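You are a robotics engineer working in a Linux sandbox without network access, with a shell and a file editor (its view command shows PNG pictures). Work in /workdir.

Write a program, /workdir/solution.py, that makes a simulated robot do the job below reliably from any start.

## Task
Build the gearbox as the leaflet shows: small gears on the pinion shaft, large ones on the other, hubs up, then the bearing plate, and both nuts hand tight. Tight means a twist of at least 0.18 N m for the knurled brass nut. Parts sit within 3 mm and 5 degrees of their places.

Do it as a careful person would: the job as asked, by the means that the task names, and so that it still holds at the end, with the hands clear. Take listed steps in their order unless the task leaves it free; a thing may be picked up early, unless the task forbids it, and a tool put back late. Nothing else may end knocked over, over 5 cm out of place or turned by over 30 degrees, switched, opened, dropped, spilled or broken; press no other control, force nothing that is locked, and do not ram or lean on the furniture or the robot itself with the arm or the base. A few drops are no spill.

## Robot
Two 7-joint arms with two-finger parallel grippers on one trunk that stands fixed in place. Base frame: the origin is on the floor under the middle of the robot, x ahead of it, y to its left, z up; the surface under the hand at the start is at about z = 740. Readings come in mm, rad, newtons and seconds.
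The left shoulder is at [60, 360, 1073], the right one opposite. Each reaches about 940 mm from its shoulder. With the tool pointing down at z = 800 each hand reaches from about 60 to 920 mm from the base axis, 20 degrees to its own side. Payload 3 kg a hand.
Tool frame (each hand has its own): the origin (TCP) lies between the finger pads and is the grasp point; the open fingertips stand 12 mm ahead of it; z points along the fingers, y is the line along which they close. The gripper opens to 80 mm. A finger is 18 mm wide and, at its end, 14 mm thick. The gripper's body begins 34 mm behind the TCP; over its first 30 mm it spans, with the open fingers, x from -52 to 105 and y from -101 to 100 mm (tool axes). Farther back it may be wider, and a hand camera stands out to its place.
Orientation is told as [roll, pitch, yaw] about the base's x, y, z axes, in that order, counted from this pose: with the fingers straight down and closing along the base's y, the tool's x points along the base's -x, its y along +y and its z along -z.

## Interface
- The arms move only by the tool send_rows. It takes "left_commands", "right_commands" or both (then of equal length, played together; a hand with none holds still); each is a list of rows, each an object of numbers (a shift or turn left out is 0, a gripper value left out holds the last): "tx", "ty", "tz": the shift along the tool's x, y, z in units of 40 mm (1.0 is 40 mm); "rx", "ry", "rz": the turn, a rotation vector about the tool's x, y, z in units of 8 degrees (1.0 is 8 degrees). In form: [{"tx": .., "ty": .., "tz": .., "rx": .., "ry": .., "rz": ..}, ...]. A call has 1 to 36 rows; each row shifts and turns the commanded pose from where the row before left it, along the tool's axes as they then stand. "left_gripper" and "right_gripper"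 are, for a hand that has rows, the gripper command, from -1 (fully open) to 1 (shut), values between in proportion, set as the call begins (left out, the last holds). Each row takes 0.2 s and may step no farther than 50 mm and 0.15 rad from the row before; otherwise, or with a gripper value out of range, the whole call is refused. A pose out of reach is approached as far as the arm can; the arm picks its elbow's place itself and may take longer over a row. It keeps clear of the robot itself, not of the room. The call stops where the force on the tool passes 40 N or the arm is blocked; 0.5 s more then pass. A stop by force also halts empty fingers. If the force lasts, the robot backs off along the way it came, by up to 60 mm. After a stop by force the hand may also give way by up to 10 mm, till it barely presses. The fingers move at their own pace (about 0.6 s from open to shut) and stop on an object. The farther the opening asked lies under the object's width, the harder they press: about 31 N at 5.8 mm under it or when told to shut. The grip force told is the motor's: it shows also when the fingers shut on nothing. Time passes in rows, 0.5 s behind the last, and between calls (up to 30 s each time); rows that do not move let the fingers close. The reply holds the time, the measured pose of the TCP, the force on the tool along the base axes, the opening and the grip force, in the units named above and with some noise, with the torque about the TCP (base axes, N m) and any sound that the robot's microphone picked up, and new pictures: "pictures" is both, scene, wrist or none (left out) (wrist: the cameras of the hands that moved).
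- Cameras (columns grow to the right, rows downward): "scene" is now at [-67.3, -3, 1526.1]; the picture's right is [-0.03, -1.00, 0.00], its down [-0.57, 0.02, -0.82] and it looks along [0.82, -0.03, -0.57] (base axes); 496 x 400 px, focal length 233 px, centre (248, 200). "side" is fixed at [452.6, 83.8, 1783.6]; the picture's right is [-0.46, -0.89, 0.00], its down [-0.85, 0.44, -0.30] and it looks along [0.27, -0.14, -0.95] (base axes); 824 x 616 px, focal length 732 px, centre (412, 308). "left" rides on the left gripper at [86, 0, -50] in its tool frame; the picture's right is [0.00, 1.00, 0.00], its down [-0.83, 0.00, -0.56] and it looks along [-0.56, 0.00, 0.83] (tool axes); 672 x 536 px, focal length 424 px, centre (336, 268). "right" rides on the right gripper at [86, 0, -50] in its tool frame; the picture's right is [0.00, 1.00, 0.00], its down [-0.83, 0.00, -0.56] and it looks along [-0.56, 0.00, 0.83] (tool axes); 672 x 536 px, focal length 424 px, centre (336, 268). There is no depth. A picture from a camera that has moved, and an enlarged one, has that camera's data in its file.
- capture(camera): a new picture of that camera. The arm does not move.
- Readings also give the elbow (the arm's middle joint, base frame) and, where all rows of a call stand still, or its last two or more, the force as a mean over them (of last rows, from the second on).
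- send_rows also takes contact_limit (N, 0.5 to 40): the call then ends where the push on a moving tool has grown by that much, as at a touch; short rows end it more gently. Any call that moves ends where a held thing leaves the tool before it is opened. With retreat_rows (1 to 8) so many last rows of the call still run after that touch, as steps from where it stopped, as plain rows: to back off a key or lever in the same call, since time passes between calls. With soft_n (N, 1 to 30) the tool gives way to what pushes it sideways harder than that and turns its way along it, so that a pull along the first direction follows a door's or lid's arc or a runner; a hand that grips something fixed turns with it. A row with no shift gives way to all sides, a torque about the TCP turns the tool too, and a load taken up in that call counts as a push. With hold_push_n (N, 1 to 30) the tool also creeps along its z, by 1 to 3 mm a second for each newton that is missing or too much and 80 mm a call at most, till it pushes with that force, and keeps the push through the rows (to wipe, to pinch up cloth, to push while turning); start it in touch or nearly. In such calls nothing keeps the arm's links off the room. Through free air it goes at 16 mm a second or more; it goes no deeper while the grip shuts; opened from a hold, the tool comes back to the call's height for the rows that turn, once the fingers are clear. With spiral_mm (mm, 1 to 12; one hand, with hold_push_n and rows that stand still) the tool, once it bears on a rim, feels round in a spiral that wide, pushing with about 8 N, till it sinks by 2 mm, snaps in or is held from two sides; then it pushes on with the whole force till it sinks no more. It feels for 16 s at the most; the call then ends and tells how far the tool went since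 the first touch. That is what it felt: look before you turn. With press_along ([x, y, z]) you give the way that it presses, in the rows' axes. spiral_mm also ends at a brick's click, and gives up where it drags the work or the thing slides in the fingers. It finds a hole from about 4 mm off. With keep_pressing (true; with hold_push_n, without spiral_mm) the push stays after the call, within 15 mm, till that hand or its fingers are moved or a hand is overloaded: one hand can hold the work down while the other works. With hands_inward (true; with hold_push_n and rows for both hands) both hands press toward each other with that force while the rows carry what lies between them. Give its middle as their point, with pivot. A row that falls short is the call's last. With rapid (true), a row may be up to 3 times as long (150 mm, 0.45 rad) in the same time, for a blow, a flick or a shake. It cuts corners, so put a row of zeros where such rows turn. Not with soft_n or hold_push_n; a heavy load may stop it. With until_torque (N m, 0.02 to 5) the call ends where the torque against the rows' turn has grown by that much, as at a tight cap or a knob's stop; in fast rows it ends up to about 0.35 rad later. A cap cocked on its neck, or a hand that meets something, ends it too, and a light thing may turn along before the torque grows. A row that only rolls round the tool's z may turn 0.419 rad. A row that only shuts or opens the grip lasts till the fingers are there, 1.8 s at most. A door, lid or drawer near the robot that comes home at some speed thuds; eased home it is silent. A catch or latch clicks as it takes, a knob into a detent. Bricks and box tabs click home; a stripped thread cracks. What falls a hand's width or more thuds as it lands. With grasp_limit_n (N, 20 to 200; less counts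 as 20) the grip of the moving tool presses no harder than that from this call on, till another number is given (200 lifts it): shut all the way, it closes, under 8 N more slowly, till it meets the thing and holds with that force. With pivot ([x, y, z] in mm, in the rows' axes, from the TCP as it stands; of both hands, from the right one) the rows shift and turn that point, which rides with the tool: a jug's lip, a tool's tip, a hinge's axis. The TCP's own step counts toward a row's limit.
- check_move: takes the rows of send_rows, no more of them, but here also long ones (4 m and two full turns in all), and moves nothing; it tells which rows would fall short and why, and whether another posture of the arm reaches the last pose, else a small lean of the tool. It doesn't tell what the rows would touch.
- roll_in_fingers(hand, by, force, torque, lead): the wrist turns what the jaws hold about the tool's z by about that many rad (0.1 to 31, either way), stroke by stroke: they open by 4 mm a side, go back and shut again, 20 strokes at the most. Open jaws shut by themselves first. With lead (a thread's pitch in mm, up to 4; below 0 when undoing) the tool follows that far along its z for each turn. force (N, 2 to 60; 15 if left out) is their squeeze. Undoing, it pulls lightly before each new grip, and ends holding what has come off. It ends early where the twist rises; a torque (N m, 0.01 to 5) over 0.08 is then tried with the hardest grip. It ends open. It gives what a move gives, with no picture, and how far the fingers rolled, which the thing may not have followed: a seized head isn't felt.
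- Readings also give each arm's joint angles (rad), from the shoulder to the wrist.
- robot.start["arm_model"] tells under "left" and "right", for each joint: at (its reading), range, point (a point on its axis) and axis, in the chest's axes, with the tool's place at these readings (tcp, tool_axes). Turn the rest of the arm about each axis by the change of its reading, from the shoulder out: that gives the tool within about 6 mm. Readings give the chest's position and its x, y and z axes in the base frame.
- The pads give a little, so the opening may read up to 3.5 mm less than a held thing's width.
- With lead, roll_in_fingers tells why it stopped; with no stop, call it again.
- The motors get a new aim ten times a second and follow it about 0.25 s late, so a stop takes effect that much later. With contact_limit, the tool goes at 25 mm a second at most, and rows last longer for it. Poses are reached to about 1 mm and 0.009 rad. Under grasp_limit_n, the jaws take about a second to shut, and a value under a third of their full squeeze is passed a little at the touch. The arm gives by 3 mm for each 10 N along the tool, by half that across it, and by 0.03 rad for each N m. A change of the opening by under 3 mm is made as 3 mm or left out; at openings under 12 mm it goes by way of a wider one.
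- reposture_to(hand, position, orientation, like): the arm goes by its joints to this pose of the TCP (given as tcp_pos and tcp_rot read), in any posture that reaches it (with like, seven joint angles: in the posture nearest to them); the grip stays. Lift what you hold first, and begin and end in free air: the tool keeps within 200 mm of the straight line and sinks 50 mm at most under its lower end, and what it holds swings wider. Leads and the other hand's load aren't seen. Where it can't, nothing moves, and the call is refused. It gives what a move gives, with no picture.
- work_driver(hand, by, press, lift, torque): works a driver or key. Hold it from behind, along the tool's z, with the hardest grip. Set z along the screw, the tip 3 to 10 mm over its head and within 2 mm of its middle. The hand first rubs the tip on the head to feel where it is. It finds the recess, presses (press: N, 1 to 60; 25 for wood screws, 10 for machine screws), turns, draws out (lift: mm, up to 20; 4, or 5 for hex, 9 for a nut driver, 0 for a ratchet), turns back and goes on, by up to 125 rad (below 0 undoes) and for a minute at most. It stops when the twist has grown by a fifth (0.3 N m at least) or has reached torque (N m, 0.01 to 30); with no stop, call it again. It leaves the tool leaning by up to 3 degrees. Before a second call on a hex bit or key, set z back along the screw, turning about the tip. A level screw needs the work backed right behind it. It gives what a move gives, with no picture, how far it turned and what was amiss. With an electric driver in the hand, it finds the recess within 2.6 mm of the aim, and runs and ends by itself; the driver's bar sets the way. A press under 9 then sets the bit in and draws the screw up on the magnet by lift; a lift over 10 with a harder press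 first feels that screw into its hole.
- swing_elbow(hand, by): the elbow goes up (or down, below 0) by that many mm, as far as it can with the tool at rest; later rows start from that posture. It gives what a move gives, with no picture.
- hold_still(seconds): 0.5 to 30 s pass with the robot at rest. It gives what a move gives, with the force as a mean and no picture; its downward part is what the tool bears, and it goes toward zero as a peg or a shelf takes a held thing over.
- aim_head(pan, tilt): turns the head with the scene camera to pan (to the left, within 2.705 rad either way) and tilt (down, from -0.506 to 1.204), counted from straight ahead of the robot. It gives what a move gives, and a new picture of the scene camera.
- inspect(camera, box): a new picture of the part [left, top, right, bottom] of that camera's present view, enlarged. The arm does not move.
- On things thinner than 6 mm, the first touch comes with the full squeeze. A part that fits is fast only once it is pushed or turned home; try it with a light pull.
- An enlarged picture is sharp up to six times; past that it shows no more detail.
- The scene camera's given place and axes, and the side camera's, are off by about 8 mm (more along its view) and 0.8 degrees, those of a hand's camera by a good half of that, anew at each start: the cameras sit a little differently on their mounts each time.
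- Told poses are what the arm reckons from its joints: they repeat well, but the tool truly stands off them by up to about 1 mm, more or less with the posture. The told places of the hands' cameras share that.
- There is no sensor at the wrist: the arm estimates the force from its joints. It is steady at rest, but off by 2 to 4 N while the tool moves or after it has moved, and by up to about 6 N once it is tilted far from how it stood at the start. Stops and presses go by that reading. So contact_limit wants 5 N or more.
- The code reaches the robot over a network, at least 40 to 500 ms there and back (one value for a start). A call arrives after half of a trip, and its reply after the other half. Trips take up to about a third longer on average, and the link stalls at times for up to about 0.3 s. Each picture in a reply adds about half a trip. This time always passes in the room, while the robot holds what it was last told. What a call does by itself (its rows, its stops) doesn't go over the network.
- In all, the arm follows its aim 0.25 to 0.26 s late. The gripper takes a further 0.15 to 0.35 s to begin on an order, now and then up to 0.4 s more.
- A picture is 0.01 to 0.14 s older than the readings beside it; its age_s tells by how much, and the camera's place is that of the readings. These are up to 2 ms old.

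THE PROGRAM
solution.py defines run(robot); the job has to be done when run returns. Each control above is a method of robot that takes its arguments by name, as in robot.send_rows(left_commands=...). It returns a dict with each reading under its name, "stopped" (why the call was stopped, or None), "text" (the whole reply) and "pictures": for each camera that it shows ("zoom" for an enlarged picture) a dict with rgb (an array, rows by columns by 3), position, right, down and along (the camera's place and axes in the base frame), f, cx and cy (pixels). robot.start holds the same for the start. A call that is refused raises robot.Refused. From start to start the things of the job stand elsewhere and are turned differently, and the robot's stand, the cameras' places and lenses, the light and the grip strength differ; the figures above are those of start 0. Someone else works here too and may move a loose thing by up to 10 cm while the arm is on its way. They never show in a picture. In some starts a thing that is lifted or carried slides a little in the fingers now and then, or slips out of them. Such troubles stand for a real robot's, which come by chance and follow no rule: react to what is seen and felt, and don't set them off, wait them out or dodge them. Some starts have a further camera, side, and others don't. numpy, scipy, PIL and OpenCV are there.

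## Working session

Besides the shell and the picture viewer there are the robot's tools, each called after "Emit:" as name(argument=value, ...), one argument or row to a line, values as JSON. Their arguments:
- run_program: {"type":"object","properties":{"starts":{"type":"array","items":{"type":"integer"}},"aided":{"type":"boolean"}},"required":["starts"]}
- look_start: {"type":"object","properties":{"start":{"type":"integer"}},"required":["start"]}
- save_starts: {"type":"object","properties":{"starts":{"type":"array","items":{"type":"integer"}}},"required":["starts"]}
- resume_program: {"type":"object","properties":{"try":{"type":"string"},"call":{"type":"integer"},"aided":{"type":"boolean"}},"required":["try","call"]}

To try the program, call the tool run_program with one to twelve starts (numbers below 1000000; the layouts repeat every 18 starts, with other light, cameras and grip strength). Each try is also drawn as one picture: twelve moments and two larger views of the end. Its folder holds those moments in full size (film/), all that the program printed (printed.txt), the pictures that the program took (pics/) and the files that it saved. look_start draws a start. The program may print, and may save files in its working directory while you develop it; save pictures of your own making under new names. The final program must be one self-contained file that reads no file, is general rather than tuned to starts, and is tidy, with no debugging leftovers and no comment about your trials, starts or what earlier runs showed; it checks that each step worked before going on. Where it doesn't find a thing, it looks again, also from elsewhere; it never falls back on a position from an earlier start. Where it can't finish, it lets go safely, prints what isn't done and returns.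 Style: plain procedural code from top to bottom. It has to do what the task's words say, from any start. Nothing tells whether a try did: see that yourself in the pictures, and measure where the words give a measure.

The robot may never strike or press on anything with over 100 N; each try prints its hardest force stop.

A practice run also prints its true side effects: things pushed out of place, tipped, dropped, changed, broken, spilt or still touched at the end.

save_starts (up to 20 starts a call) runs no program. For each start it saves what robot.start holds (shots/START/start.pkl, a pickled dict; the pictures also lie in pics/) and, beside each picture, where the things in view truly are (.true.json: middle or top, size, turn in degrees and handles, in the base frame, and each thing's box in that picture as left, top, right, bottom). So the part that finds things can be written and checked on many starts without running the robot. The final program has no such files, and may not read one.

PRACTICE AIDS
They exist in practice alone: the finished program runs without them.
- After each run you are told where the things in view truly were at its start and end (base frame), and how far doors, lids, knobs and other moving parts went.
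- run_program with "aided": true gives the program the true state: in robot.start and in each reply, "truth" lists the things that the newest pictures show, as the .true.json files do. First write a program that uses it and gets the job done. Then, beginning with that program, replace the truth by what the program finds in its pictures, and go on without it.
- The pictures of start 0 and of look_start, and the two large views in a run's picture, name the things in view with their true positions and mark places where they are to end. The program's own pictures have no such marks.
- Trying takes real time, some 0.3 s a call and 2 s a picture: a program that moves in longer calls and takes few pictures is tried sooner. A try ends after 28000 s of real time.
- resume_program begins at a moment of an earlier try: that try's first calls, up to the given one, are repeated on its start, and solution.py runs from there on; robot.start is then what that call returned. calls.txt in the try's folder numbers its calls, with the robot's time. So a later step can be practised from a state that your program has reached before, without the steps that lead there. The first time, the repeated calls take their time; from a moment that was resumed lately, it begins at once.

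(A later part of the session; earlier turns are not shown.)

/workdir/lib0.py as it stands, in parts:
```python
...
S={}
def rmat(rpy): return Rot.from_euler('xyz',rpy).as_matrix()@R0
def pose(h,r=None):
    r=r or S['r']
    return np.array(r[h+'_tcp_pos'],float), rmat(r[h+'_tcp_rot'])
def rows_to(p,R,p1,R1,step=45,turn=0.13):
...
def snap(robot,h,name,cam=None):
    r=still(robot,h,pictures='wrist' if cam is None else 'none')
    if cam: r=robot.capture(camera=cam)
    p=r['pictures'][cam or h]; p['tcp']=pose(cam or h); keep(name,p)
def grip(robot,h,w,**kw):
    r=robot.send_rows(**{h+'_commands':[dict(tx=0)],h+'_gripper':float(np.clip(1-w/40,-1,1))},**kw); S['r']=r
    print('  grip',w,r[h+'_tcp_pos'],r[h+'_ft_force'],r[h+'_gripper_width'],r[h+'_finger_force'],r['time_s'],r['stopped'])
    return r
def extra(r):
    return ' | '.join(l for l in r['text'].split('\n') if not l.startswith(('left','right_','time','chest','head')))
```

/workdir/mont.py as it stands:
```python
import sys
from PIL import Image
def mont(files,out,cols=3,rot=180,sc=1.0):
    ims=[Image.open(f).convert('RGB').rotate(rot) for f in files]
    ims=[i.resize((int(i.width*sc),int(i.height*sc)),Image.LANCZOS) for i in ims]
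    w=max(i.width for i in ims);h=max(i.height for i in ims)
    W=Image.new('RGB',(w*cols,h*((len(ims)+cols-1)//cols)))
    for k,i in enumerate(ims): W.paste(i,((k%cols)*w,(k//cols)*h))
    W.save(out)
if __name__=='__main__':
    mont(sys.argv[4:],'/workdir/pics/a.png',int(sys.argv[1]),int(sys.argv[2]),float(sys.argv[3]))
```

View /workdir/pics/a.png

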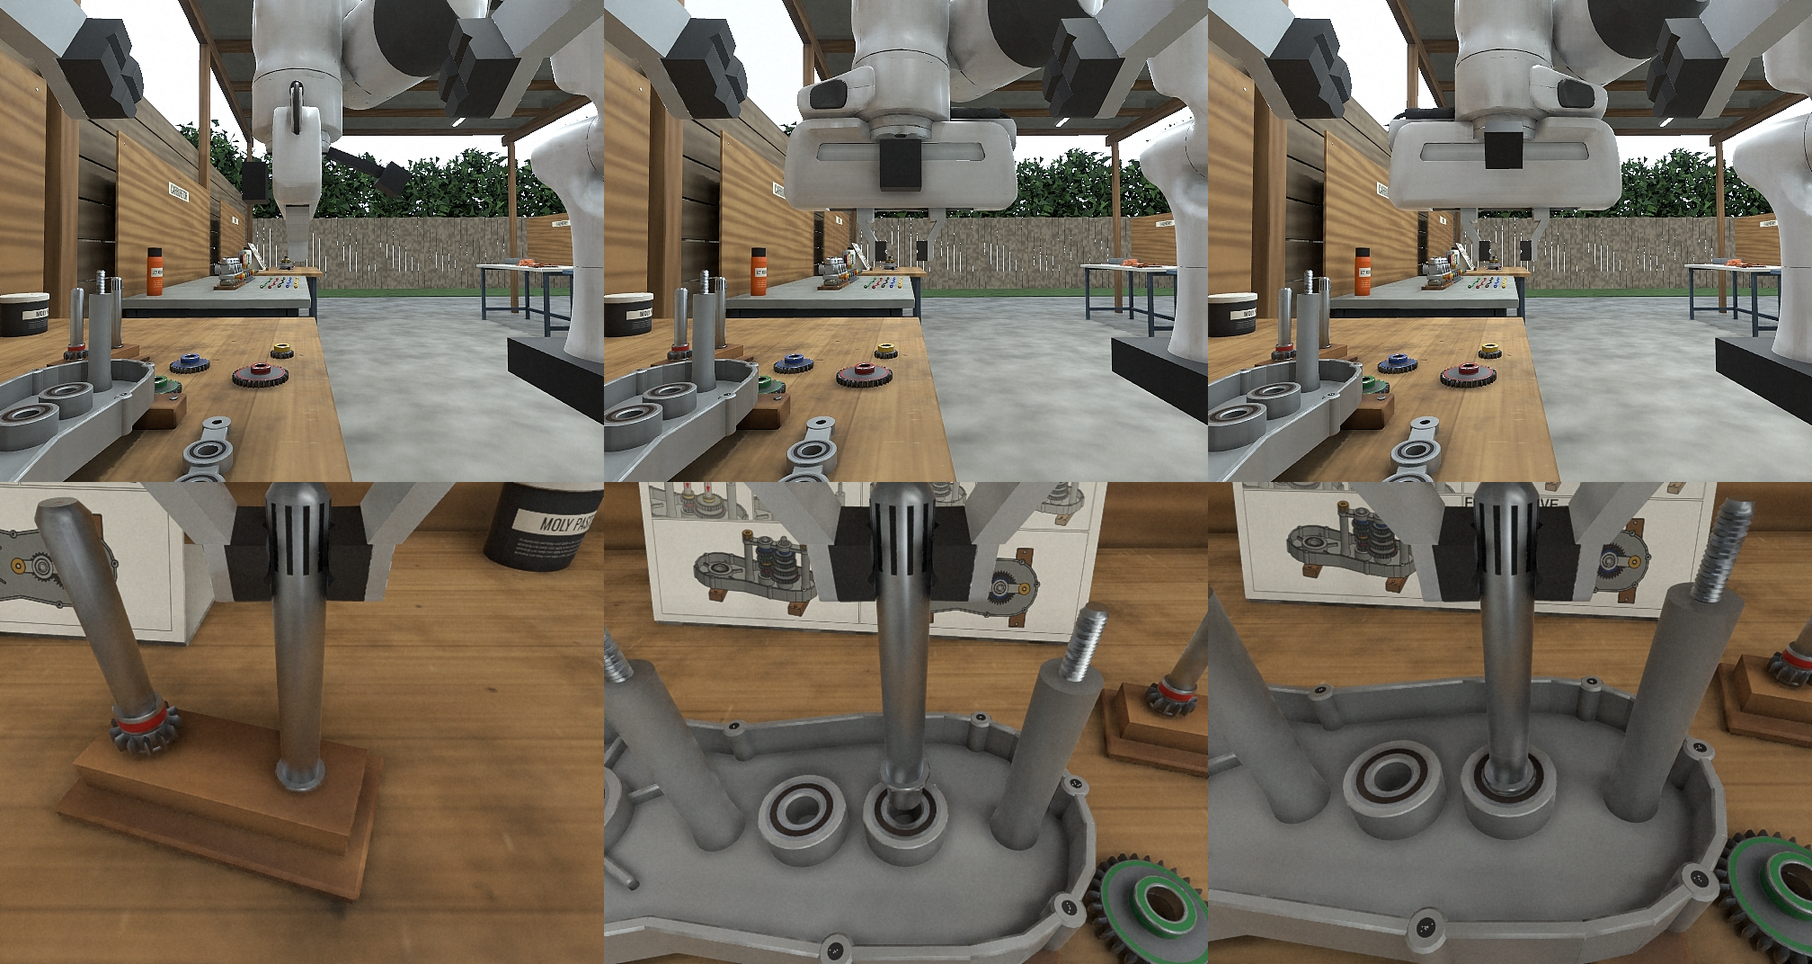

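```bash
cd /workdir; cat > lib1.py <<'E'
exec(open('/workdir/lib0.py').read()) if False else None
E
cat lib0.py > lib1.py; cat >> lib1.py <<'E'
C={}
def go(robot,h,p1,rpy=(0,0,0),step=45,grip=None,**kw):
    p,R=pose(h)
    if h in C:
        pc,Rc=C[h]
        p=pc+0.3*(p-pc); R=Rc@Rot.from_rotvec(0.3*Rot.from_matrix(Rc.T@R).as_rotvec()).as_matrix()
    rows=rows_to(p,R,np.array(p1,float),rmat(rpy),step)
    C[h]=(np.array(p1,float),rmat(rpy))
    while rows:
        a={h+'_commands':rows[:36]}
        if grip is not None: a[h+'_gripper']=1-grip/40
        r=robot.send_rows(**a,**kw); S['r']=r; rows=rows[36:]
        if r['stopped']: C.pop(h); break
    print('go',h[0],np.round(p1,1),np.round(rpy,2),'->',r[h+'_tcp_pos'],r[h+'_tcp_rot'],r[h+'_ft_force'],r[h+'_gripper_width'],(r['stopped'] or '')[:60],'t',r['time_s'])
    return r
def truth(robot,*names):
    r=robot.capture(camera='side')
    print('TRUTH',[(t['name'][:12],t['centre'],t['yaw'],t['tilt']) for t in r.get('truth',[]) if any(n in t['name'] for n in names)])
E
cat lib1.py > solution.py; cat >> solution.py <<'E'
def gear(robot,xy,to,name,yaw=0,zr=862):
    h='right'
    go(robot,h,[*xy,950],(0,0,yaw),grip=45);go(robot,h,[*xy,790],(0,0,yaw));go(robot,h,[*xy,763.5],(0,0,yaw),step=15)
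    grip(robot,h,0);snap(robot,h,name+'0')
    go(robot,h,[*xy,940],(0,0,yaw));go(robot,h,[*to,940],(0,0,-1.57));go(robot,h,[*to,922],(0,0,-1.57),step=10);snap(robot,h,name+'1')
    r=go(robot,h,[*to,zr],(0,0,-1.57),step=5,contact_limit=8);snap(robot,h,name+'2')
    grip(robot,h,40);print(extra(S['r']))
    go(robot,h,[*to,930],(0,0,-1.57));go(robot,h,[*to,930],(0,0,0));go(robot,h,[700,-70,930],(0,-0.3,0));snap(robot,h,name+'3')
def run(robot):
    S['r']=robot.start;h='right'
    grip(robot,h,25)
    go(robot,h,[760,-94,930],(0,-0.2,0));
    go(robot,h,[855,-272,930],(0,-0.3,0),grip=40);
    go(robot,h,[855,-272,845],(0,-0.3,0),step=20)
    grip(robot,h,0)
    go(robot,h,[855,-272,880],(0,-0.3,0),step=10)
    go(robot,h,[800,-250,1010],(0,-0.3,0))
    go(robot,h,[759.8,-46.2,1010],(0,-0.3,0));
    go(robot,h,[759.8,-46.2,895],(0,-0.3,0));snap(robot,h,'a4')
    r=go(robot,h,[759.8,-46.2,860],(0,-0.3,0),step=3,contact_limit=8);snap(robot,h,'a5')
    grip(robot,h,23)
    go(robot,h,[760,-46,950],(0,-0.3,0));truth(robot,'shaft')
    gear(robot,(610,-265),(759.8,-94.2),'red');truth(robot,'shaft','red')
    gear(robot,(588,-374),(759.8,-46.2),'sy');truth(robot,'shaft','red','small yel')
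E
```

```text
(no output)
```

Emit:
resume_program(
  try="runs/005_start0",
  call=52,
  aided=true,
)

```text
start 0: the program ran to its end; ended at 153 s after 49 calls; force stops 0; side effects: none; picture: runs/006_start0/film.png
truly, at the start (base frame, mm): pinion shaft middle [855.0, -272.0, 804.0], turned -106.0 degrees; splined shaft middle [836.0, -339.0, 809.0], turned -106.0 degrees; large red marked gear middle [610.0, -265.0, 749.0], turned -63.0 degrees; large yellow marked gear middle [729.0, 220.0, 749.0], turned -114.0 degrees; small yellow marked gear middle [588.0, -374.0, 749.0], turned 106.0 degrees; large green marked gear middle [729.0, -214.0, 749.0], turned -147.0 degrees; small green marked gear middle [599.0, 206.0, 749.0], turned 134.0 degrees; large blue marked gear middle [717.0, -313.0, 749.0], turned -157.0 degrees; small blue marked gear middle [602.0, 299.0, 749.0], turned 171.0 degrees; bearing plate middle [629.0, -44.0, 746.0], turned -85.0 degrees; knurled brass nut middle [606.0, 116.0, 747.0], turned -13.0 degrees; knurled brass nut middle [895.0, 175.0, 747.0], turned -5.0 degrees
truly, at the end (base frame, mm): pinion shaft middle [760.0, -46.0, 827.0], turned -104.0 degrees; splined shaft middle [760.0, -94.0, 832.0], turned -103.0 degrees; large red marked gear middle [760.0, -94.0, 800.0], turned -157.0 degrees; large yellow marked gear middle [729.0, 220.0, 749.0], turned -114.0 degrees; small yellow marked gear middle [760.0, -46.0, 818.0], turned 23.0 degrees; large green marked gear middle [729.0, -214.0, 749.0], turned -147.0 degrees; small green marked gear middle [599.0, 206.0, 749.0], turned 134.0 degrees; large blue marked gear middle [717.0, -313.0, 749.0], turned -157.0 degrees; small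 blue marked gear middle [602.0, 299.0, 749.0], turned 171.0 degrees; bearing plate middle [629.0, -44.0, 746.0], turned -85.0 degrees; knurled brass nut middle [606.0, 116.0, 747.0], turned -13.0 degrees; knurled brass nut middle [895.0, 175.0, 747.0], turned -5.0 degrees; shaft block middle [845.0, -306.0, 752.0], turned -106.0 degrees; leaflet middle [1084.0, -59.0, 873.0], turned -96.0 degrees
39.9  t 117.5
go r [759.8 -94.2 930. ] [0 0 0] -> [759.6, -93.7, 930.0] [-0.005, -0.005, 0.002] [0.6, 0.0, -0.1] 39.9  t 120.8
go r [700 -70 930] [ 0.  -0.3  0. ] -> [700.1, -69.6, 929.9] [0.007, -0.306, 0.0] [1.2, -1.3, 2.8] 39.9  t 122.2
  still [700.4, -69.8, 929.6] [0.005, -0.302, 0.0] [1.2, -2.0, 2.5] 39.9 0.0 123.2
TRUTH [('pinion shaft', [760.0, -46.0, 827.0], -104.0, 0), ('splined shaf', [760.0, -94.0, 832.0], -103.0, 0), ('large red ma', [760.0, -94.0, 800.0], -157.0, 0), ('shaft block', [845.0, -306.0, 752.0], -106.0, 0)]
go r [ 588 -374  950] [0 0 0] -> [587.9, -372.7, 949.9] [0.001, 0.0, -0.004] [1.2, 0.6, -0.2] 44.9  t 126.7
go r [ 588 -374  790] [0 0 0] -> [587.6, -373.8, 789.7] [0.001, 0.0, -0.005] [0.0, 0.5, 1.4] 44.9  t 128.9
go r [ 588.  -374.   763.5] [0 0 0] -> [587.1, -373.9, 763.7] [0.001, 0.0, -0.004] [1.5, -0.1, 1.1] 44.9  t 129.9
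  grip 0 [587.3, -373.9, 764.2] [1.7, -0.1, 0.4] 23.6 31.4 131.6 None
  still [587.3, -373.9, 764.2] [0.001, 0.0, 0.004] [1.7, -0.1, 0.4] 23.6 31.4 132.7
go r [ 588 -374  940] [0 0 0] -> [587.2, -373.5, 939.5] [0.001, 0.0, 0.004] [-0.2, -2.0, 0.1] 23.6  t 134.6
go r [759.8 -46.2 940. ] [ 0.    0.   -1.57] -> [759.8, -45.5, 940.1] [0.003, 0.0, -1.567] [-0.5, 1.5, -0.1] 23.6  t 137.8
go r [759.8 -46.2 922. ] [ 0.    0.   -1.57] -> [759.7, -46.0, 922.1] [0.002, 0.0, -1.567] [-0.1, 0.7, -0.8] 23.6  t 138.9
  still [759.7, -46.1, 922.2] [0.002, 0.0, -1.567] [0.4, 0.6, -0.8] 23.6 30.9 139.9
go r [759.8 -46.2 862. ] [ 0.    0.   -1.57] -> [759.7, -46.1, 861.9] [0.0, -0.002, -1.576] [1.0, -0.2, 0.6] 23.6  t 143.4
  still [759.8, -46.1, 862.1] [0.002, 0.0, -1.576] [1.1, -0.2, 0.6] 23.6 30.7 144.5
  grip 40 [759.8, -46.1, 862.2] [1.1, -0.6, 1.6] 39.6 0.1 146.0 None
right joints allow a turn about the tool's z of: [0.175, -5.934]
go r [759.8 -46.2 930. ] [ 0.    0.   -1.57] -> [759.7, -46.6, 930.0] [0.002, 0.0, -1.576] [2.3, 1.4, -1.7] 39.6  t 147.0
go r [759.8 -46.2 930. ] [0 0 0] -> [760.7, -46.4, 930.6] [-0.004, 0.002, 0.005] [0.5, 0.3, 0.3] 39.6  t 150.2
go r [700 -70 930] [ 0.  -0.3  0. ] -> [700.1, -70.5, 929.9] [0.003, -0.305, -0.003] [2.0, -1.6, 1.2] 39.6  t 151.5
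  still [700.1, -70.4, 930.2] [0.002, -0.304, -0.002] [1.5, -0.5, 2.0] 39.6 0.1 152.5
TRUTH [('pinion shaft', [760.0, -46.0, 827.0], -104.0, 0), ('splined shaf', [760.0, -94.0, 832.0], -103.0, 0), ('large red ma', [760.0, -94.0, 800.0], -157.0, 0), ('small yellow', [760.0, -46.0, 818.0], 23.0, 0), ('shaft block', [845.0, -306.0, 752.0], -106.0, 0)]
```

```bash
cd /workdir; head -28 runs/006_start0/printed.txt | cut -c1-170; python3 mont.py 3 180 0.9 runs/006_start0/{a4,red1,red2,red3,sy1,sy3}.png
```

```text
  grip 25 [759.9, -94.3, 877.9] [-0.5, -0.5, 0.0] 24.8 0.0 76.2 None
go r [760 -94 930] [ 0.  -0.2  0. ] -> [759.9, -94.0, 930.3] [0.002, -0.199, 0.0] [-0.5, -0.3, 1.1] 24.8  t 77.2
go r [ 855 -272  930] [ 0.  -0.3  0. ] -> [854.7, -271.9, 930.3] [-0.002, -0.299, -0.002] [0.6, -0.9, 1.2] 39.8  t 78.9
go r [ 855 -272  845] [ 0.  -0.3  0. ] -> [854.4, -271.5, 844.8] [-0.003, -0.3, -0.004] [0.6, -0.7, 1.4] 39.8  t 80.5
  grip 0 [854.4, -271.6, 844.7] [0.1, -0.7, 1.3] 14.7 31.3 81.9 None
go r [ 855 -272  880] [ 0.  -0.3  0. ] -> [854.6, -271.9, 880.0] [-0.003, -0.3, -0.004] [0.4, -0.3, -2.0] 14.7  t 83.5
go r [ 800 -250 1010] [ 0.  -0.3  0. ] -> [799.6, -250.1, 1009.5] [0.007, -0.298, 0.002] [1.4, -0.5, -1.5] 14.7  t 85.1
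go r [ 759.8  -46.2 1010. ] [ 0.  -0.3  0. ] -> [760.4, -46.7, 1009.8] [0.002, -0.299, -0.002] [1.4, -3.0, -1.3] 14.7  t 86.7
go r [759.8 -46.2 895. ] [ 0.  -0.3  0. ] -> [759.8, -46.7, 895.5] [0.004, -0.303, -0.002] [1.7, -1.4, 0.0] 14.7  t 87.9
  still [759.6, -46.6, 895.0] [0.002, -0.303, 0.0] [3.0, -1.4, 0.1] 14.7 31.3 88.9
go r [759.8 -46.2 860. ] [ 0.  -0.3  0. ] -> [759.5, -46.2, 867.7] [0.002, -0.303, 0.0] [0.6, -0.4, 0.9] 14.7 stopped in row 12 (right hand): the force on the tool change
  still [759.5, -46.1, 867.7] [0.002, -0.303, 0.0] [0.8, -0.5, 1.1] 14.7 32.0 93.3
  grip 23 [759.5, -46.2, 867.7] [0.9, -0.5, 1.2] 22.6 0.1 95.2 None
go r [760 -46 950] [ 0.  -0.3  0. ] -> [759.5, -46.1, 950.2] [0.0, -0.3, 0.0] [0.9, -1.4, -0.2] 22.6  t 96.2
TRUTH [('pinion shaft', [760.0, -46.0, 827.0], -106.0, 0), ('splined shaf', [760.0, -94.0, 832.0], -106.0, 0), ('shaft block', [845.0, -306.0, 752.0], -106.0, 0)]
go r [ 610 -265  950] [0 0 0] -> [609.0, -264.6, 950.3] [0.002, -0.002, 0.0] [-0.3, -1.0, -0.3] 44.7  t 98.2
go r [ 610 -265  790] [0 0 0] -> [609.9, -264.9, 791.7] [0.0, 0.002, 0.0] [-1.7, 0.5, 1.9] 44.7  t 99.7
go r [ 610.  -265.   763.5] [0 0 0] -> [610.2, -265.6, 764.1] [0.0, 0.0, 0.0] [1.7, 1.7, -0.2] 44.7  t 100.7
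  grip 0 [610.2, -265.7, 763.6] [0.4, 0.8, 1.6] 23.8 30.7 102.5 None
  still [610.2, -265.7, 763.6] [0.0, 0.0, 0.0] [1.8, 1.1, 0.5] 23.8 31.5 103.5
go r [ 610 -265  940] [0 0 0] -> [610.5, -264.4, 939.5] [0.0, 0.002, 0.0] [-0.8, 0.5, -3.0] 23.8  t 105.3
go r [759.8 -94.2 940. ] [ 0.    0.   -1.57] -> [759.9, -94.6, 938.8] [-0.003, -0.002, -1.566] [0.7, 0.0, -2.3] 23.8  t 108.6
go r [759.8 -94.2 922. ] [ 0.    0.   -1.57] -> [759.8, -93.6, 921.9] [-0.002, -0.002, -1.573] [0.8, -0.4, -1.2] 23.8  t 109.6
  still [759.7, -93.7, 921.6] [-0.003, -0.002, -1.573] [0.9, -0.5, -1.3] 23.8 30.9 110.6
go r [759.8 -94.2 862. ] [ 0.    0.   -1.57] -> [760.1, -94.2, 861.7] [-0.003, -0.002, -1.573] [1.8, 0.8, -1.6] 23.8  t 113.9
  still [760.1, -94.2, 861.9] [-0.003, -0.002, -1.573] [1.8, 0.6, -1.7] 23.8 30.9 114.9
  grip 40 [760.1, -94.2, 862.0] [-0.4, -1.6, -0.8] 39.9 0.0 116.5 None
right joints allow a turn about the tool's z of: [0.349, -5.934]
```

View /workdir/pics/a.png

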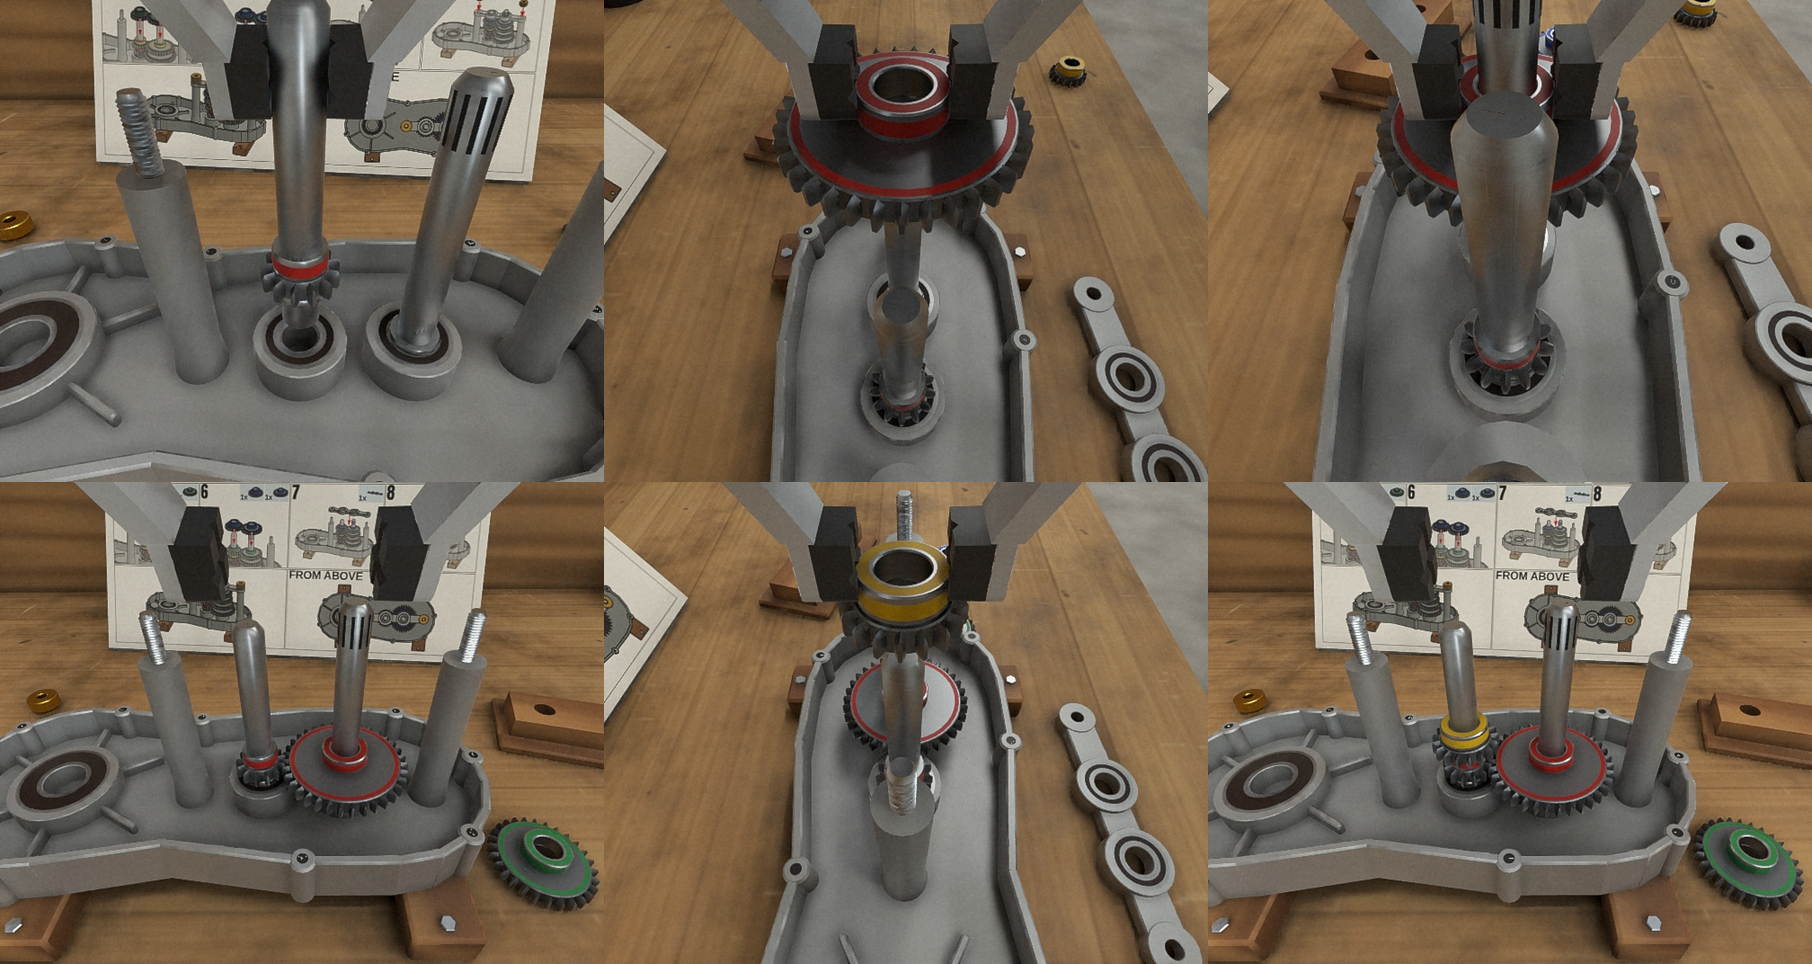

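```bash
cd /workdir; cat lib1.py > solution.py; cat >> solution.py <<'E'
def gear(robot,xy,to,name,yaw=0,zr=862):
    h='right'
    go(robot,h,[*xy,950],(0,0,yaw),grip=45);go(robot,h,[*xy,790],(0,0,yaw));go(robot,h,[*xy,763.5],(0,0,yaw),step=15)
    grip(robot,h,0)
    go(robot,h,[*xy,940],(0,0,yaw));go(robot,h,[*to,940],(0,0,1.57));go(robot,h,[*to,922],(0,0,1.57),step=10)
    r=go(robot,h,[*to,zr],(0,0,1.57),step=5,contact_limit=8)
    grip(robot,h,34)
    go(robot,h,[*to,930],(0,0,1.57));go(robot,h,[700,-70,930],(0,-0.3,0));snap(robot,h,name+'3')
    go(robot,h,[600,-250,950],(0,0,0));truth(robot,'shaft','gear')
def ferry(robot,xy,to,z=763.5,rpy=(0,0,-1.57)):
    h='left'
    go(robot,h,[*xy,900],rpy,grip=45);go(robot,h,[*xy,790],rpy);go(robot,h,[*xy,z],rpy,step=15)
    grip(robot,h,0)
    go(robot,h,[*xy,830],rpy);go(robot,h,[*to,830],rpy);go(robot,h,[*to,z+10],rpy);go(robot,h,[*to,z-5],rpy,step=5,contact_limit=6)
    grip(robot,h,45);go(robot,h,[*to,850],rpy);go(robot,h,[550,330,950],(0,0,0))
def run(robot):
    S['r']=robot.start;h='right';A=(759.8,-46.2);B=(759.8,-94.2);T=(565,60)
    go(robot,h,[600,-250,950],(0,0,0))
    ferry(robot,(729,220),T);gear(robot,T,B,'ly')
    ferry(robot,(599,206),T);gear(robot,T,A,'sg')
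    gear(robot,(729,-214),B,'lg',yaw=1.57)
    ferry(robot,(602,299),T);gear(robot,T,A,'sb',zr=867)
    gear(robot,(717,-313),B,'lb',zr=867)
E
```

```text
(no output)
```

Emit:
resume_program(
  try="runs/006_start0",
  call=101,
  aided=true,
)

```text
start 0: the program ran to its end; ended at 325 s after 104 calls; force stops 0; side effects: none; picture: runs/007_start0/film.png
truly, at the start (base frame, mm): pinion shaft middle [855.0, -272.0, 804.0], turned -106.0 degrees; splined shaft middle [836.0, -339.0, 809.0], turned -106.0 degrees; large red marked gear middle [610.0, -265.0, 749.0], turned -63.0 degrees; large yellow marked gear middle [729.0, 220.0, 749.0], turned -114.0 degrees; small yellow marked gear middle [588.0, -374.0, 749.0], turned 106.0 degrees; large green marked gear middle [729.0, -214.0, 749.0], turned -147.0 degrees; small green marked gear middle [599.0, 206.0, 749.0], turned 134.0 degrees; large blue marked gear middle [717.0, -313.0, 749.0], turned -157.0 degrees; small blue marked gear middle [602.0, 299.0, 749.0], turned 171.0 degrees; bearing plate middle [629.0, -44.0, 746.0], turned -85.0 degrees; knurled brass nut middle [606.0, 116.0, 747.0], turned -13.0 degrees; knurled brass nut middle [895.0, 175.0, 747.0], turned -5.0 degrees
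truly, at the end (base frame, mm): pinion shaft middle [760.0, -46.0, 827.0], turned -105.0 degrees; splined shaft middle [760.0, -94.0, 832.0], turned -103.0 degrees; large red marked gear middle [760.0, -94.0, 800.0], turned -157.0 degrees; large yellow marked gear middle [760.0, -94.0, 818.0], turned -23.0 degrees; small yellow marked gear middle [760.0, -46.0, 818.0], turned 22.0 degrees; large green marked gear middle [760.0, -94.0, 836.0], turned -147.0 degrees; small green marked gear middle [556.0, 173.0, 749.0], turned 135.0 degrees; large blue marked gear middle [760.0, -94.0, 854.0], turned -67.0 degrees; small blue marked gear middle [760.0, -45.0, 836.0], turned -107.0 degrees; bearing plate middle [629.0, -44.0, 746.0], turned -85.0 degrees; knurled brass nut middle [606.0, 116.0, 747.0], turned -13.0 degrees; knurled brass nut middle [895.0, 175.0, 747.0], turned -5.0 degrees; shaft block middle [845.0, -306.0, 752.0], turned -106.0 degrees
0] -> [599.9, -250.0, 950.5] [-0.002, -0.002, 0.0] [0.7, 0.7, 0.8] 34.2  t 301.8
TRUTH [('pinion shaft', [760.0, -46.0, 827.0], -105.0, 0), ('splined shaf', [760.0, -94.0, 832.0], -103.0, 0), ('large red ma', [760.0, -94.0, 800.0], -157.0, 0), ('large yellow', [760.0, -94.0, 818.0], -23.0, 0), ('small yellow', [760.0, -46.0, 818.0], 22.0, 0), ('large green ', [760.0, -94.0, 836.0], -147.0, 0), ('small green ', [556.0, 173.0, 749.0], 135.0, 0), ('large blue m', [717.0, -313.0, 749.0], -157.0, 0), ('small blue m', [760.0, -45.0, 836.0], -107.0, 0), ('shaft block', [845.0, -306.0, 752.0], -106.0, 0)]
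go r [ 717 -313  950] [0 0 0] -> [716.7, -314.1, 949.0] [-0.004, 0.004, -0.002] [-0.2, -0.8, 1.3] 45.1  t 303.4
go r [ 717 -313  790] [0 0 0] -> [716.5, -312.5, 790.1] [0.003, 0.0, 0.0] [-0.2, 0.7, 0.9] 45.1  t 305.0
go r [ 717.  -313.   763.5] [0 0 0] -> [716.9, -312.9, 763.5] [0.003, 0.0, 0.0] [1.2, 1.1, -0.3] 45.1  t 306.1
  grip 0 [716.8, -312.8, 763.1] [1.9, 0.9, 0.4] 23.8 30.7 307.3 None
go r [ 717 -313  940] [0 0 0] -> [716.5, -313.7, 939.5] [0.003, 0.002, 0.0] [-0.1, -0.6, -4.6] 23.8  t 308.7
go r [759.8 -94.2 940. ] [0.   0.   1.57] -> [760.0, -94.7, 939.6] [-0.005, 0.003, 1.565] [-0.1, -0.9, -1.9] 23.8  t 312.0
go r [759.8 -94.2 922. ] [0.   0.   1.57] -> [760.5, -94.3, 921.9] [0.004, 0.003, 1.574] [-0.1, -1.1, -1.0] 23.8  t 313.1
go r [759.8 -94.2 867. ] [0.   0.   1.57] -> [760.3, -93.8, 868.4] [0.003, 0.003, 1.573] [1.5, 0.6, 0.6] 23.8  t 315.9
  grip 34 [760.3, -93.7, 867.0] [-0.1, -0.6, -0.2] 33.8 0.0 317.1 None
go r [759.8 -94.2 930. ] [0.   0.   1.57] -> [760.3, -94.4, 930.0] [0.0, 0.002, 1.564] [-0.6, 0.3, -0.8] 33.8  t 318.1
go r [700 -70 930] [ 0.  -0.3  0. ] -> [700.2, -70.0, 930.2] [0.002, -0.302, -0.003] [0.5, -1.8, 0.6] 33.8  t 321.4
  still [700.4, -69.9, 930.2] [0.002, -0.299, -0.001] [-0.3, -1.0, 0.3] 33.8 0.2 322.4
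go r [ 600 -250  950] [0 0 0] -> [600.2, -249.3, 949.6] [0.002, -0.007, 0.002] [0.1, 1.1, -0.2] 33.8  t 324.3
TRUTH [('pinion shaft', [760.0, -46.0, 827.0], -105.0, 0), ('splined shaf', [760.0, -94.0, 832.0], -103.0, 0), ('large red ma', [760.0, -94.0, 800.0], -157.0, 0), ('large yellow', [760.0, -94.0, 818.0], -23.0, 0), ('small yellow', [760.0, -46.0, 818.0], 22.0, 0), ('large green ', [760.0, -94.0, 836.0], -147.0, 0), ('small green ', [556.0, 173.0, 749.0], 135.0, 0), ('large blue m', [760.0, -94.0, 854.0], -67.0, 0), ('small blue m', [760.0, -45.0, 836.0], -107.0, 0), ('shaft block', [845.0, -306.0, 752.0], -106.0, 0)]
```

```bash
cd /workdir; grep -v TRUTH runs/007_start0/printed.txt | sed -n 1,45p | cut -c1-150; grep TRUTH runs/007_start0/printed.txt | grep -o "('small green[^)]*)"; python3 mont.py 3 180 0.8 runs/007_start0/{ly3,lg3,lb3}.png
```

```text
go r [ 600 -250  950] [0 0 0] -> [600.9, -249.5, 951.1] [0.004, 0.0, 0.004] [1.0, -2.0, 0.6] 39.6  t 154.6
go l [729 220 900] [ 0.    0.   -1.57] -> [728.9, 220.8, 900.3] [-0.003, 0.007, -1.569] [-0.8, 0.7, 0.8] 45.0  t 157.8
go l [729 220 790] [ 0.    0.   -1.57] -> [729.4, 219.5, 790.2] [0.003, -0.003, -1.565] [0.1, -0.2, 0.7] 45.0  t 159.0
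go l [729.  220.  763.5] [ 0.    0.   -1.57] -> [728.9, 220.4, 763.2] [0.002, -0.002, -1.574] [0.1, -0.6, -0.2] 45.0  t 160.1
  grip 0 [728.9, 220.5, 763.1] [0.3, -0.3, -0.1] 23.8 30.9 161.3 None
go l [729 220 830] [ 0.    0.   -1.57] -> [728.6, 220.4, 829.7] [0.0, -0.002, -1.574] [0.2, -0.8, -2.2] 23.8  t 162.5
go l [565  60 830] [ 0.    0.   -1.57] -> [565.6, 59.7, 829.5] [0.0, 0.006, -1.571] [0.5, -0.9, -2.0] 23.8  t 164.3
go l [565.   60.  773.5] [ 0.    0.   -1.57] -> [565.3, 59.1, 773.5] [0.0, 0.004, -1.571] [-0.1, 0.1, -1.7] 23.8  t 165.3
go l [565.   60.  758.5] [ 0.    0.   -1.57] -> [565.5, 59.6, 763.2] [0.0, -0.002, -1.571] [0.5, -1.0, -2.6] 23.8 stopped in row 4 (left hand): the fo
  grip 45 [565.5, 59.6, 763.2] [0.3, -1.2, -0.1] 44.9 0.0 168.2 None
go l [565  60 850] [ 0.    0.   -1.57] -> [564.5, 60.6, 849.8] [0.002, -0.002, -1.571] [0.5, -0.2, 0.3] 44.9  t 169.2
go l [550 330 950] [0 0 0] -> [549.1, 330.2, 949.4] [-0.002, 0.0, 0.002] [0.5, -1.5, 0.2] 44.9  t 172.5
go r [565  60 950] [0 0 0] -> [564.6, 59.6, 951.1] [-0.004, 0.004, 0.002] [1.7, 1.6, 0.2] 44.5  t 174.5
go r [565  60 790] [0 0 0] -> [565.0, 60.3, 790.3] [0.0, 0.003, 0.002] [0.9, -0.7, 0.6] 44.5  t 176.1
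go r [565.   60.  763.5] [0 0 0] -> [565.1, 60.7, 764.1] [0.0, 0.003, 0.004] [0.1, 1.1, -0.3] 44.5  t 177.2
  grip 0 [565.1, 60.5, 764.0] [0.2, -0.1, -0.4] 23.8 31.0 178.9 None
go r [565  60 940] [0 0 0] -> [564.2, 59.3, 939.8] [0.0, 0.005, 0.004] [0.8, -0.7, -2.7] 23.8  t 180.3
go r [759.8 -94.2 940. ] [0.   0.   1.57] -> [760.0, -94.8, 940.4] [-0.003, -0.002, 1.56] [1.1, 0.3, -2.1] 23.8  t 183.5
go r [759.8 -94.2 922. ] [0.   0.   1.57] -> [760.0, -94.3, 922.0] [-0.005, 0.0, 1.567] [-0.4, -0.1, -2.4] 23.8  t 184.6
go r [759.8 -94.2 862. ] [0.   0.   1.57] -> [760.1, -94.3, 862.8] [-0.005, 0.0, 1.567] [2.0, 0.5, -1.6] 23.8  t 187.8
  grip 34 [760.1, -94.2, 863.0] [-0.4, 0.5, 2.1] 33.8 0.0 188.9 None
go r [759.8 -94.2 930. ] [0.   0.   1.57] -> [759.8, -94.3, 930.9] [0.0, -0.002, 1.567] [1.6, -0.5, -1.1] 33.8  t 189.9
go r [700 -70 930] [ 0.  -0.3  0. ] -> [700.3, -69.8, 930.9] [0.002, -0.299, 0.002] [1.2, -1.6, 1.7] 33.8  t 193.2
  still [700.2, -69.8, 930.8] [0.0, -0.297, 0.003] [1.3, -1.9, 0.8] 33.8 0.3 194.3
go r [ 600 -250  950] [0 0 0] -> [600.0, -250.3, 950.0] [0.002, -0.007, 0.0] [1.4, 1.4, 1.5] 33.8  t 196.1
go l [599 206 900] [ 0.    0.   -1.57] -> [598.8, 205.5, 900.5] [-0.005, 0.003, -1.567] [-0.3, 0.6, 0.1] 44.9  t 199.6
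go l [599 206 790] [ 0.    0.   -1.57] -> [599.2, 206.0, 790.7] [0.002, -0.002, -1.569] [0.5, 0.1, 0.4] 44.9  t 200.9
go l [599.  206.  763.5] [ 0.    0.   -1.57] -> [598.9, 206.3, 763.6] [0.003, -0.002, -1.567] [0.4, 0.6, 0.1] 44.9  t 201.9
  grip 0 [598.8, 206.5, 763.6] [0.3, 0.6, 0.0] 0.0 24.3 203.8 None
go l [599 206 830] [ 0.    0.   -1.57] -> [599.2, 206.8, 829.9] [0.0, -0.001, -1.568] [0.0, -0.9, 0.3] 0.0  t 204.9
go l [565  60 830] [ 0.    0.   -1.57] -> [564.8, 60.0, 829.6] [-0.003, 0.0, -1.568] [0.0, -0.3, -0.1] 0.0  t 206.3
go l [565.   60.  773.5] [ 0.    0.   -1.57] -> [564.8, 59.0, 774.1] [-0.002, -0.002, -1.569] [1.0, -0.3, 1.7] 0.0  t 207.4
go l [565.   60.  758.5] [ 0.    0.   -1.57] -> [565.3, 59.7, 758.6] [-0.002, -0.002, -1.569] [0.2, 0.6, 2.0] 0.0  t 208.8
  grip 45 [565.2, 59.7, 758.7] [0.2, 0.6, 1.8] 44.5 0.0 210.2 None
go l [565  60 850] [ 0.    0.   -1.57] -> [564.5, 60.3, 849.9] [-0.002, -0.002, -1.569] [0.5, -1.1, -1.5] 44.5  t 211.5
go l [550 330 950] [0 0 0] -> [550.0, 329.9, 950.6] [-0.002, -0.004, 0.002] [-0.1, 0.2, -0.3] 44.5  t 214.7
go r [565  60 950] [0 0 0] -> [564.8, 60.0, 950.4] [-0.005, -0.003, -0.002] [0.2, -1.1, 0.8] 44.9  t 216.8
go r [565  60 790] [0 0 0] -> [564.8, 60.6, 789.7] [-0.002, -0.003, 0.0] [0.5, -0.3, 0.5] 44.9  t 218.3
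go r [565.   60.  763.5] [0 0 0] -> [564.4, 60.3, 763.9] [-0.002, 0.005, -0.002] [1.9, 0.7, 0.7] 44.9  t 219.4
  grip 0 [564.2, 60.3, 763.5] [1.8, 0.7, 0.9] 0.0 22.9 220.8 None
go r [565  60 940] [0 0 0] -> [564.9, 58.8, 939.8] [0.002, -0.002, 0.0] [2.0, 0.3, 0.5] 0.0  t 222.2
go r [759.8 -46.2 940. ] [0.   0.   1.57] -> [759.6, -46.7, 939.8] [0.0, -0.003, 1.578] [0.3, -0.3, -0.1] 0.0  t 225.4
go r [759.8 -46.2 922. ] [0.   0.   1.57] -> [760.4, -45.9, 922.1] [-0.001, -0.002, 1.574] [0.4, -0.1, 0.3] 0.0  t 226.5
go r [759.8 -46.2 862. ] [0.   0.   1.57] -> [760.8, -45.6, 895.6] [-0.001, -0.002, 1.574] [0.2, -0.4, 0.2] 0.0 stopped in row 8 (right hand): the for
  grip 34 [760.7, -45.5, 895.4] [0.8, -0.9, 0.4] 34.0 0.0 230.0 None
('small green ', [599.0, 206.0, 749.0], 134.0, 0)
('small green ', [556.0, 173.0, 749.0], 135.0, 0)
('small green ', [556.0, 173.0, 749.0], 135.0, 0)
('small green ', [556.0, 173.0, 749.0], 135.0, 0)
('small green ', [556.0, 173.0, 749.0], 135.0, 0)
```

View /workdir/pics/a.png

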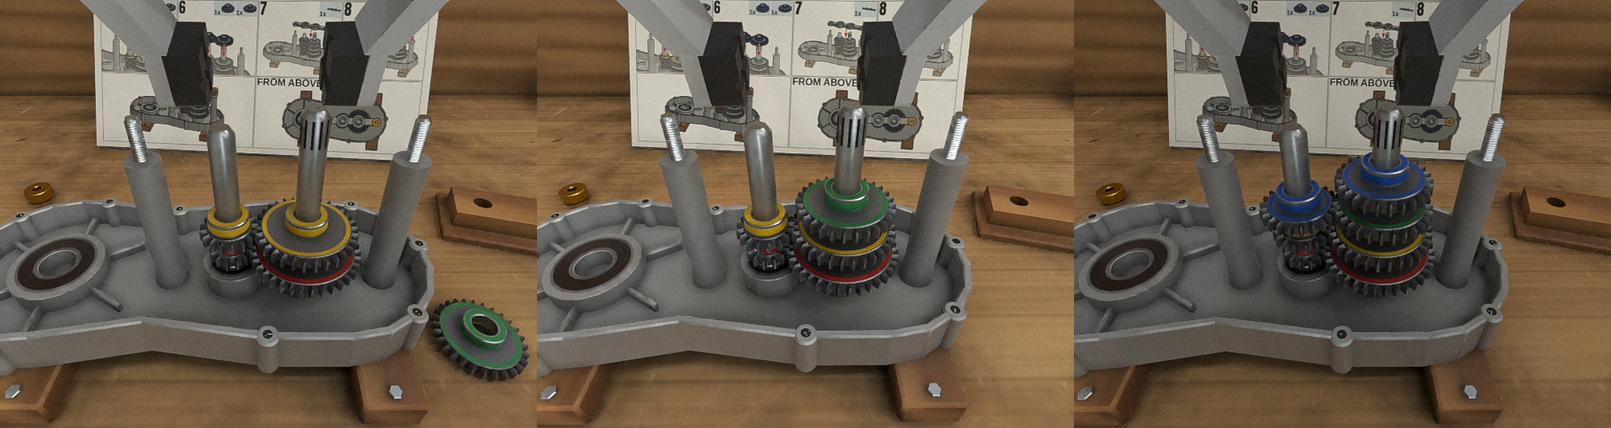

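```bash
cd /workdir; sed -n 24,34p runs/007_start0/calls.txt; grep -n " 200.9 s\| 201.9 s" runs/007_start0/calls.txt
python3 - <<'E'
s=open('solution.py').read()
s=s[:s.index('def run(')]+'''def run(robot):
    S['r']=robot.start;h='right';A=(759.8,-46.2);B=(759.8,-94.2);T=(565,60)
    ferry(robot,(556,173),T);gear(robot,T,A,'sg')
    gear(robot,(729,-214),B,'lg',yaw=1.57)
    ferry(robot,(602,299),T);gear(robot,T,A,'sb',zr=867)
    gear(robot,(717,-313),B,'lb',zr=867)
    y=1.5708+np.radians(5)
    c=np.array([629,-44])+4.7*np.array([-np.sin(.087),np.cos(.087)])
    go(robot,h,[*c,900],(0,0,y),grip=50);go(robot,h,[*c,790],(0,0,y));snap(robot,h,'pl0');go(robot,h,[*c,755],(0,0,y),step=15)
    grip(robot,h,0);snap(robot,h,'pl1')
    go(robot,h,[*c,940],(0,0,y));c=(759.8,-70.2);y=1.5708
    go(robot,h,[*c,940],(0,0,y));go(robot,h,[*c,915],(0,0,y),step=10);snap(robot,h,'pl2')
    go(robot,h,[*c,872],(0,0,y),step=3,contact_limit=8);snap(robot,h,'pl3')
    grip(robot,h,40)
    go(robot,h,[*c,930],(0,0,1.57));go(robot,h,[700,-70,950],(0,-0.3,0));snap(robot,h,'pl4');truth(robot,'plate','gear')
    c=(606,116)
    go(robot,h,[*c,900],(0,0,0),grip=45);go(robot,h,[*c,790],(0,0,0));snap(robot,h,'n0');go(robot,h,[*c,756],(0,0,0),step=15)
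    grip(robot,h,0);snap(robot,h,'n1')
    go(robot,h,[*c,940],(0,0,0));c=(759.8,-148.2)
    go(robot,h,[*c,940],(0,0,y));go(robot,h,[*c,912],(0,0,y),step=10);snap(robot,h,'n2')
    go(robot,h,[*c,890],(0,0,y),step=2,contact_limit=6);snap(robot,h,'n3');truth(robot,'nut')
'''
open('solution.py','w').write(s)
E
```

```text
24 39.3 s send_rows
25 40.2 s send_rows
26 41.0 s send_rows
27 41.9 s send_rows
28 42.7 s send_rows
29 43.5 s send_rows
30 44.4 s send_rows
31 45.2 s send_rows
32 46.0 s send_rows
33 46.9 s send_rows
34 47.7 s send_rows
129:129 200.9 s send_rows
130:130 201.9 s send_rows
```

Emit:
resume_program(
  try="runs/007_start0",
  call=129,
  aided=true,
)

```text
start 0: the program ran to its end; ended at 377 s after 108 calls; force stops 1, the hardest at 40 N; side effects: gb nut0 is still touched; picture: runs/008_start0/film.png
truly, at the start (base frame, mm): pinion shaft middle [855.0, -272.0, 804.0], turned -106.0 degrees; splined shaft middle [836.0, -339.0, 809.0], turned -106.0 degrees; large red marked gear middle [610.0, -265.0, 749.0], turned -63.0 degrees; large yellow marked gear middle [729.0, 220.0, 749.0], turned -114.0 degrees; small yellow marked gear middle [588.0, -374.0, 749.0], turned 106.0 degrees; large green marked gear middle [729.0, -214.0, 749.0], turned -147.0 degrees; small green marked gear middle [599.0, 206.0, 749.0], turned 134.0 degrees; large blue marked gear middle [717.0, -313.0, 749.0], turned -157.0 degrees; small blue marked gear middle [602.0, 299.0, 749.0], turned 171.0 degrees; bearing plate middle [629.0, -44.0, 746.0], turned -85.0 degrees; knurled brass nut middle [606.0, 116.0, 747.0], turned -13.0 degrees; knurled brass nut middle [895.0, 175.0, 747.0], turned -5.0 degrees
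truly, at the end (base frame, mm): pinion shaft middle [760.0, -46.0, 827.0], turned -105.0 degrees; splined shaft middle [760.0, -94.0, 832.0], turned -103.0 degrees; large red marked gear middle [760.0, -94.0, 800.0], turned -157.0 degrees; large yellow marked gear middle [760.0, -94.0, 818.0], turned -23.0 degrees; small yellow marked gear middle [760.0, -46.0, 818.0], turned 21.0 degrees; large green marked gear middle [760.0, -94.0, 836.0], turned -139.0 degrees; small green marked gear middle [760.0, -46.0, 836.0], turned -137.0 degrees; large blue marked gear middle [760.0, -94.0, 854.0], turned -67.0 degrees; small blue marked gear middle [760.0, -46.0, 854.0], turned -94.0 degrees; bearing plate middle [760.0, -75.0, 870.0], turned -90.0 degrees; knurled brass nut middle [760.0, -148.0, 889.0], turned 76.0 degrees; knurled brass nut middle [895.0, 175.0, 747.0], turned -5.0 degrees; shaft block middle [845.0, -306.0, 752.0], turned -106.0 degrees; leaflet middle [1084.0, -59.0, 873.0], turned -96.0 degrees
, -0.2, -2.5] 21.1 31.0 345.1
go r [759.8 -70.2 872. ] [0.   0.   1.57] -> [760.4, -70.1, 882.3] [0.002, -0.002, 1.572] [-0.9, -0.5, -0.1] 21.1 stopped in row 14 (right hand): the force on the tool change t 348.8
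  still [760.4, -70.2, 882.3] [0.002, -0.002, 1.572] [-1.0, -1.3, 0.4] 21.1 30.6 349.9
  grip 40 [760.4, -70.1, 882.3] [-0.1, -0.2, 0.5] 40.0 0.1 351.4 None
go r [759.8 -70.2 930. ] [0.   0.   1.57] -> [759.1, -69.9, 929.6] [0.002, 0.005, 1.573] [-0.6, -2.3, 0.0] 40.0  t 352.5
go r [700 -70 950] [ 0.  -0.3  0. ] -> [700.0, -70.6, 949.9] [0.004, -0.306, -0.005] [1.3, -1.3, 0.1] 40.0  t 355.8
  still [699.9, -69.7, 949.9] [0.001, -0.306, -0.002] [1.4, -0.7, -0.8] 40.0 0.2 356.8
TRUTH [('large red ma', [760.0, -94.0, 800.0], -157.0, 0), ('large yellow', [760.0, -94.0, 818.0], -23.0, 0), ('small yellow', [760.0, -46.0, 818.0], 21.0, 0), ('large green ', [760.0, -94.0, 836.0], -139.0, 0), ('small green ', [760.0, -46.0, 836.0], -137.0, 0), ('large blue m', [760.0, -94.0, 854.0], -67.0, 0), ('small blue m', [760.0, -46.0, 854.0], -94.0, 0), ('bearing plat', [760.0, -75.0, 870.0], -90.0, 0)]
go r [606 116 900] [0 0 0] -> [606.1, 116.1, 899.9] [-0.009, -0.004, -0.003] [0.8, -0.3, 0.9] 45.1  t 358.9
go r [606 116 790] [0 0 0] -> [605.8, 116.8, 789.9] [-0.003, 0.002, -0.002] [-0.6, -1.3, 1.1] 45.1  t 360.1
  still [605.5, 116.5, 789.4] [-0.003, 0.004, -0.002] [1.7, 0.4, 0.8] 45.1 0.0 361.1
go r [606 116 756] [0 0 0] -> [605.8, 116.1, 755.4] [-0.003, 0.004, -0.002] [0.6, -1.6, -0.6] 45.1  t 362.8
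  grip 0 [606.3, 116.4, 755.5] [1.5, -0.6, 1.2] 24.6 30.9 364.6 None
  still [606.3, 116.4, 755.5] [0.004, 0.002, -0.002] [1.5, -0.6, 1.2] 24.6 31.3 365.6
go r [606 116 940] [0 0 0] -> [605.6, 115.5, 939.4] [0.004, 0.004, -0.002] [1.2, -0.8, -1.2] 24.6  t 367.6
go r [ 759.8 -148.2  940. ] [0.   0.   1.57] -> [760.3, -147.2, 939.8] [-0.004, 0.0, 1.567] [1.2, -0.2, -1.5] 24.6  t 370.8
go r [ 759.8 -148.2  912. ] [0.   0.   1.57] -> [760.5, -147.4, 911.5] [-0.004, 0.002, 1.574] [0.7, -0.1, -1.2] 24.6  t 372.0
  still [760.6, -147.3, 911.9] [-0.004, 0.002, 1.574] [0.7, -0.1, -1.1] 24.6 31.5 373.1
go r [ 759.8 -148.2  890. ] [0.   0.   1.57] -> [760.0, -147.5, 897.4] [-0.002, 0.002, 1.574] [-0.1, 0.3, 2.4] 24.6 stopped in row 9 (right hand): the force on the tool changed t 375.8
  still [760.0, -147.5, 897.4] [-0.002, 0.002, 1.574] [-0.1, 0.3, 2.3] 24.6 31.2 376.8
TRUTH [('knurled bras', [760.0, -148.0, 889.0], 76.0, 0), ('knurled bras', [895.0, 175.0, 747.0], -5.0, 0)]
```

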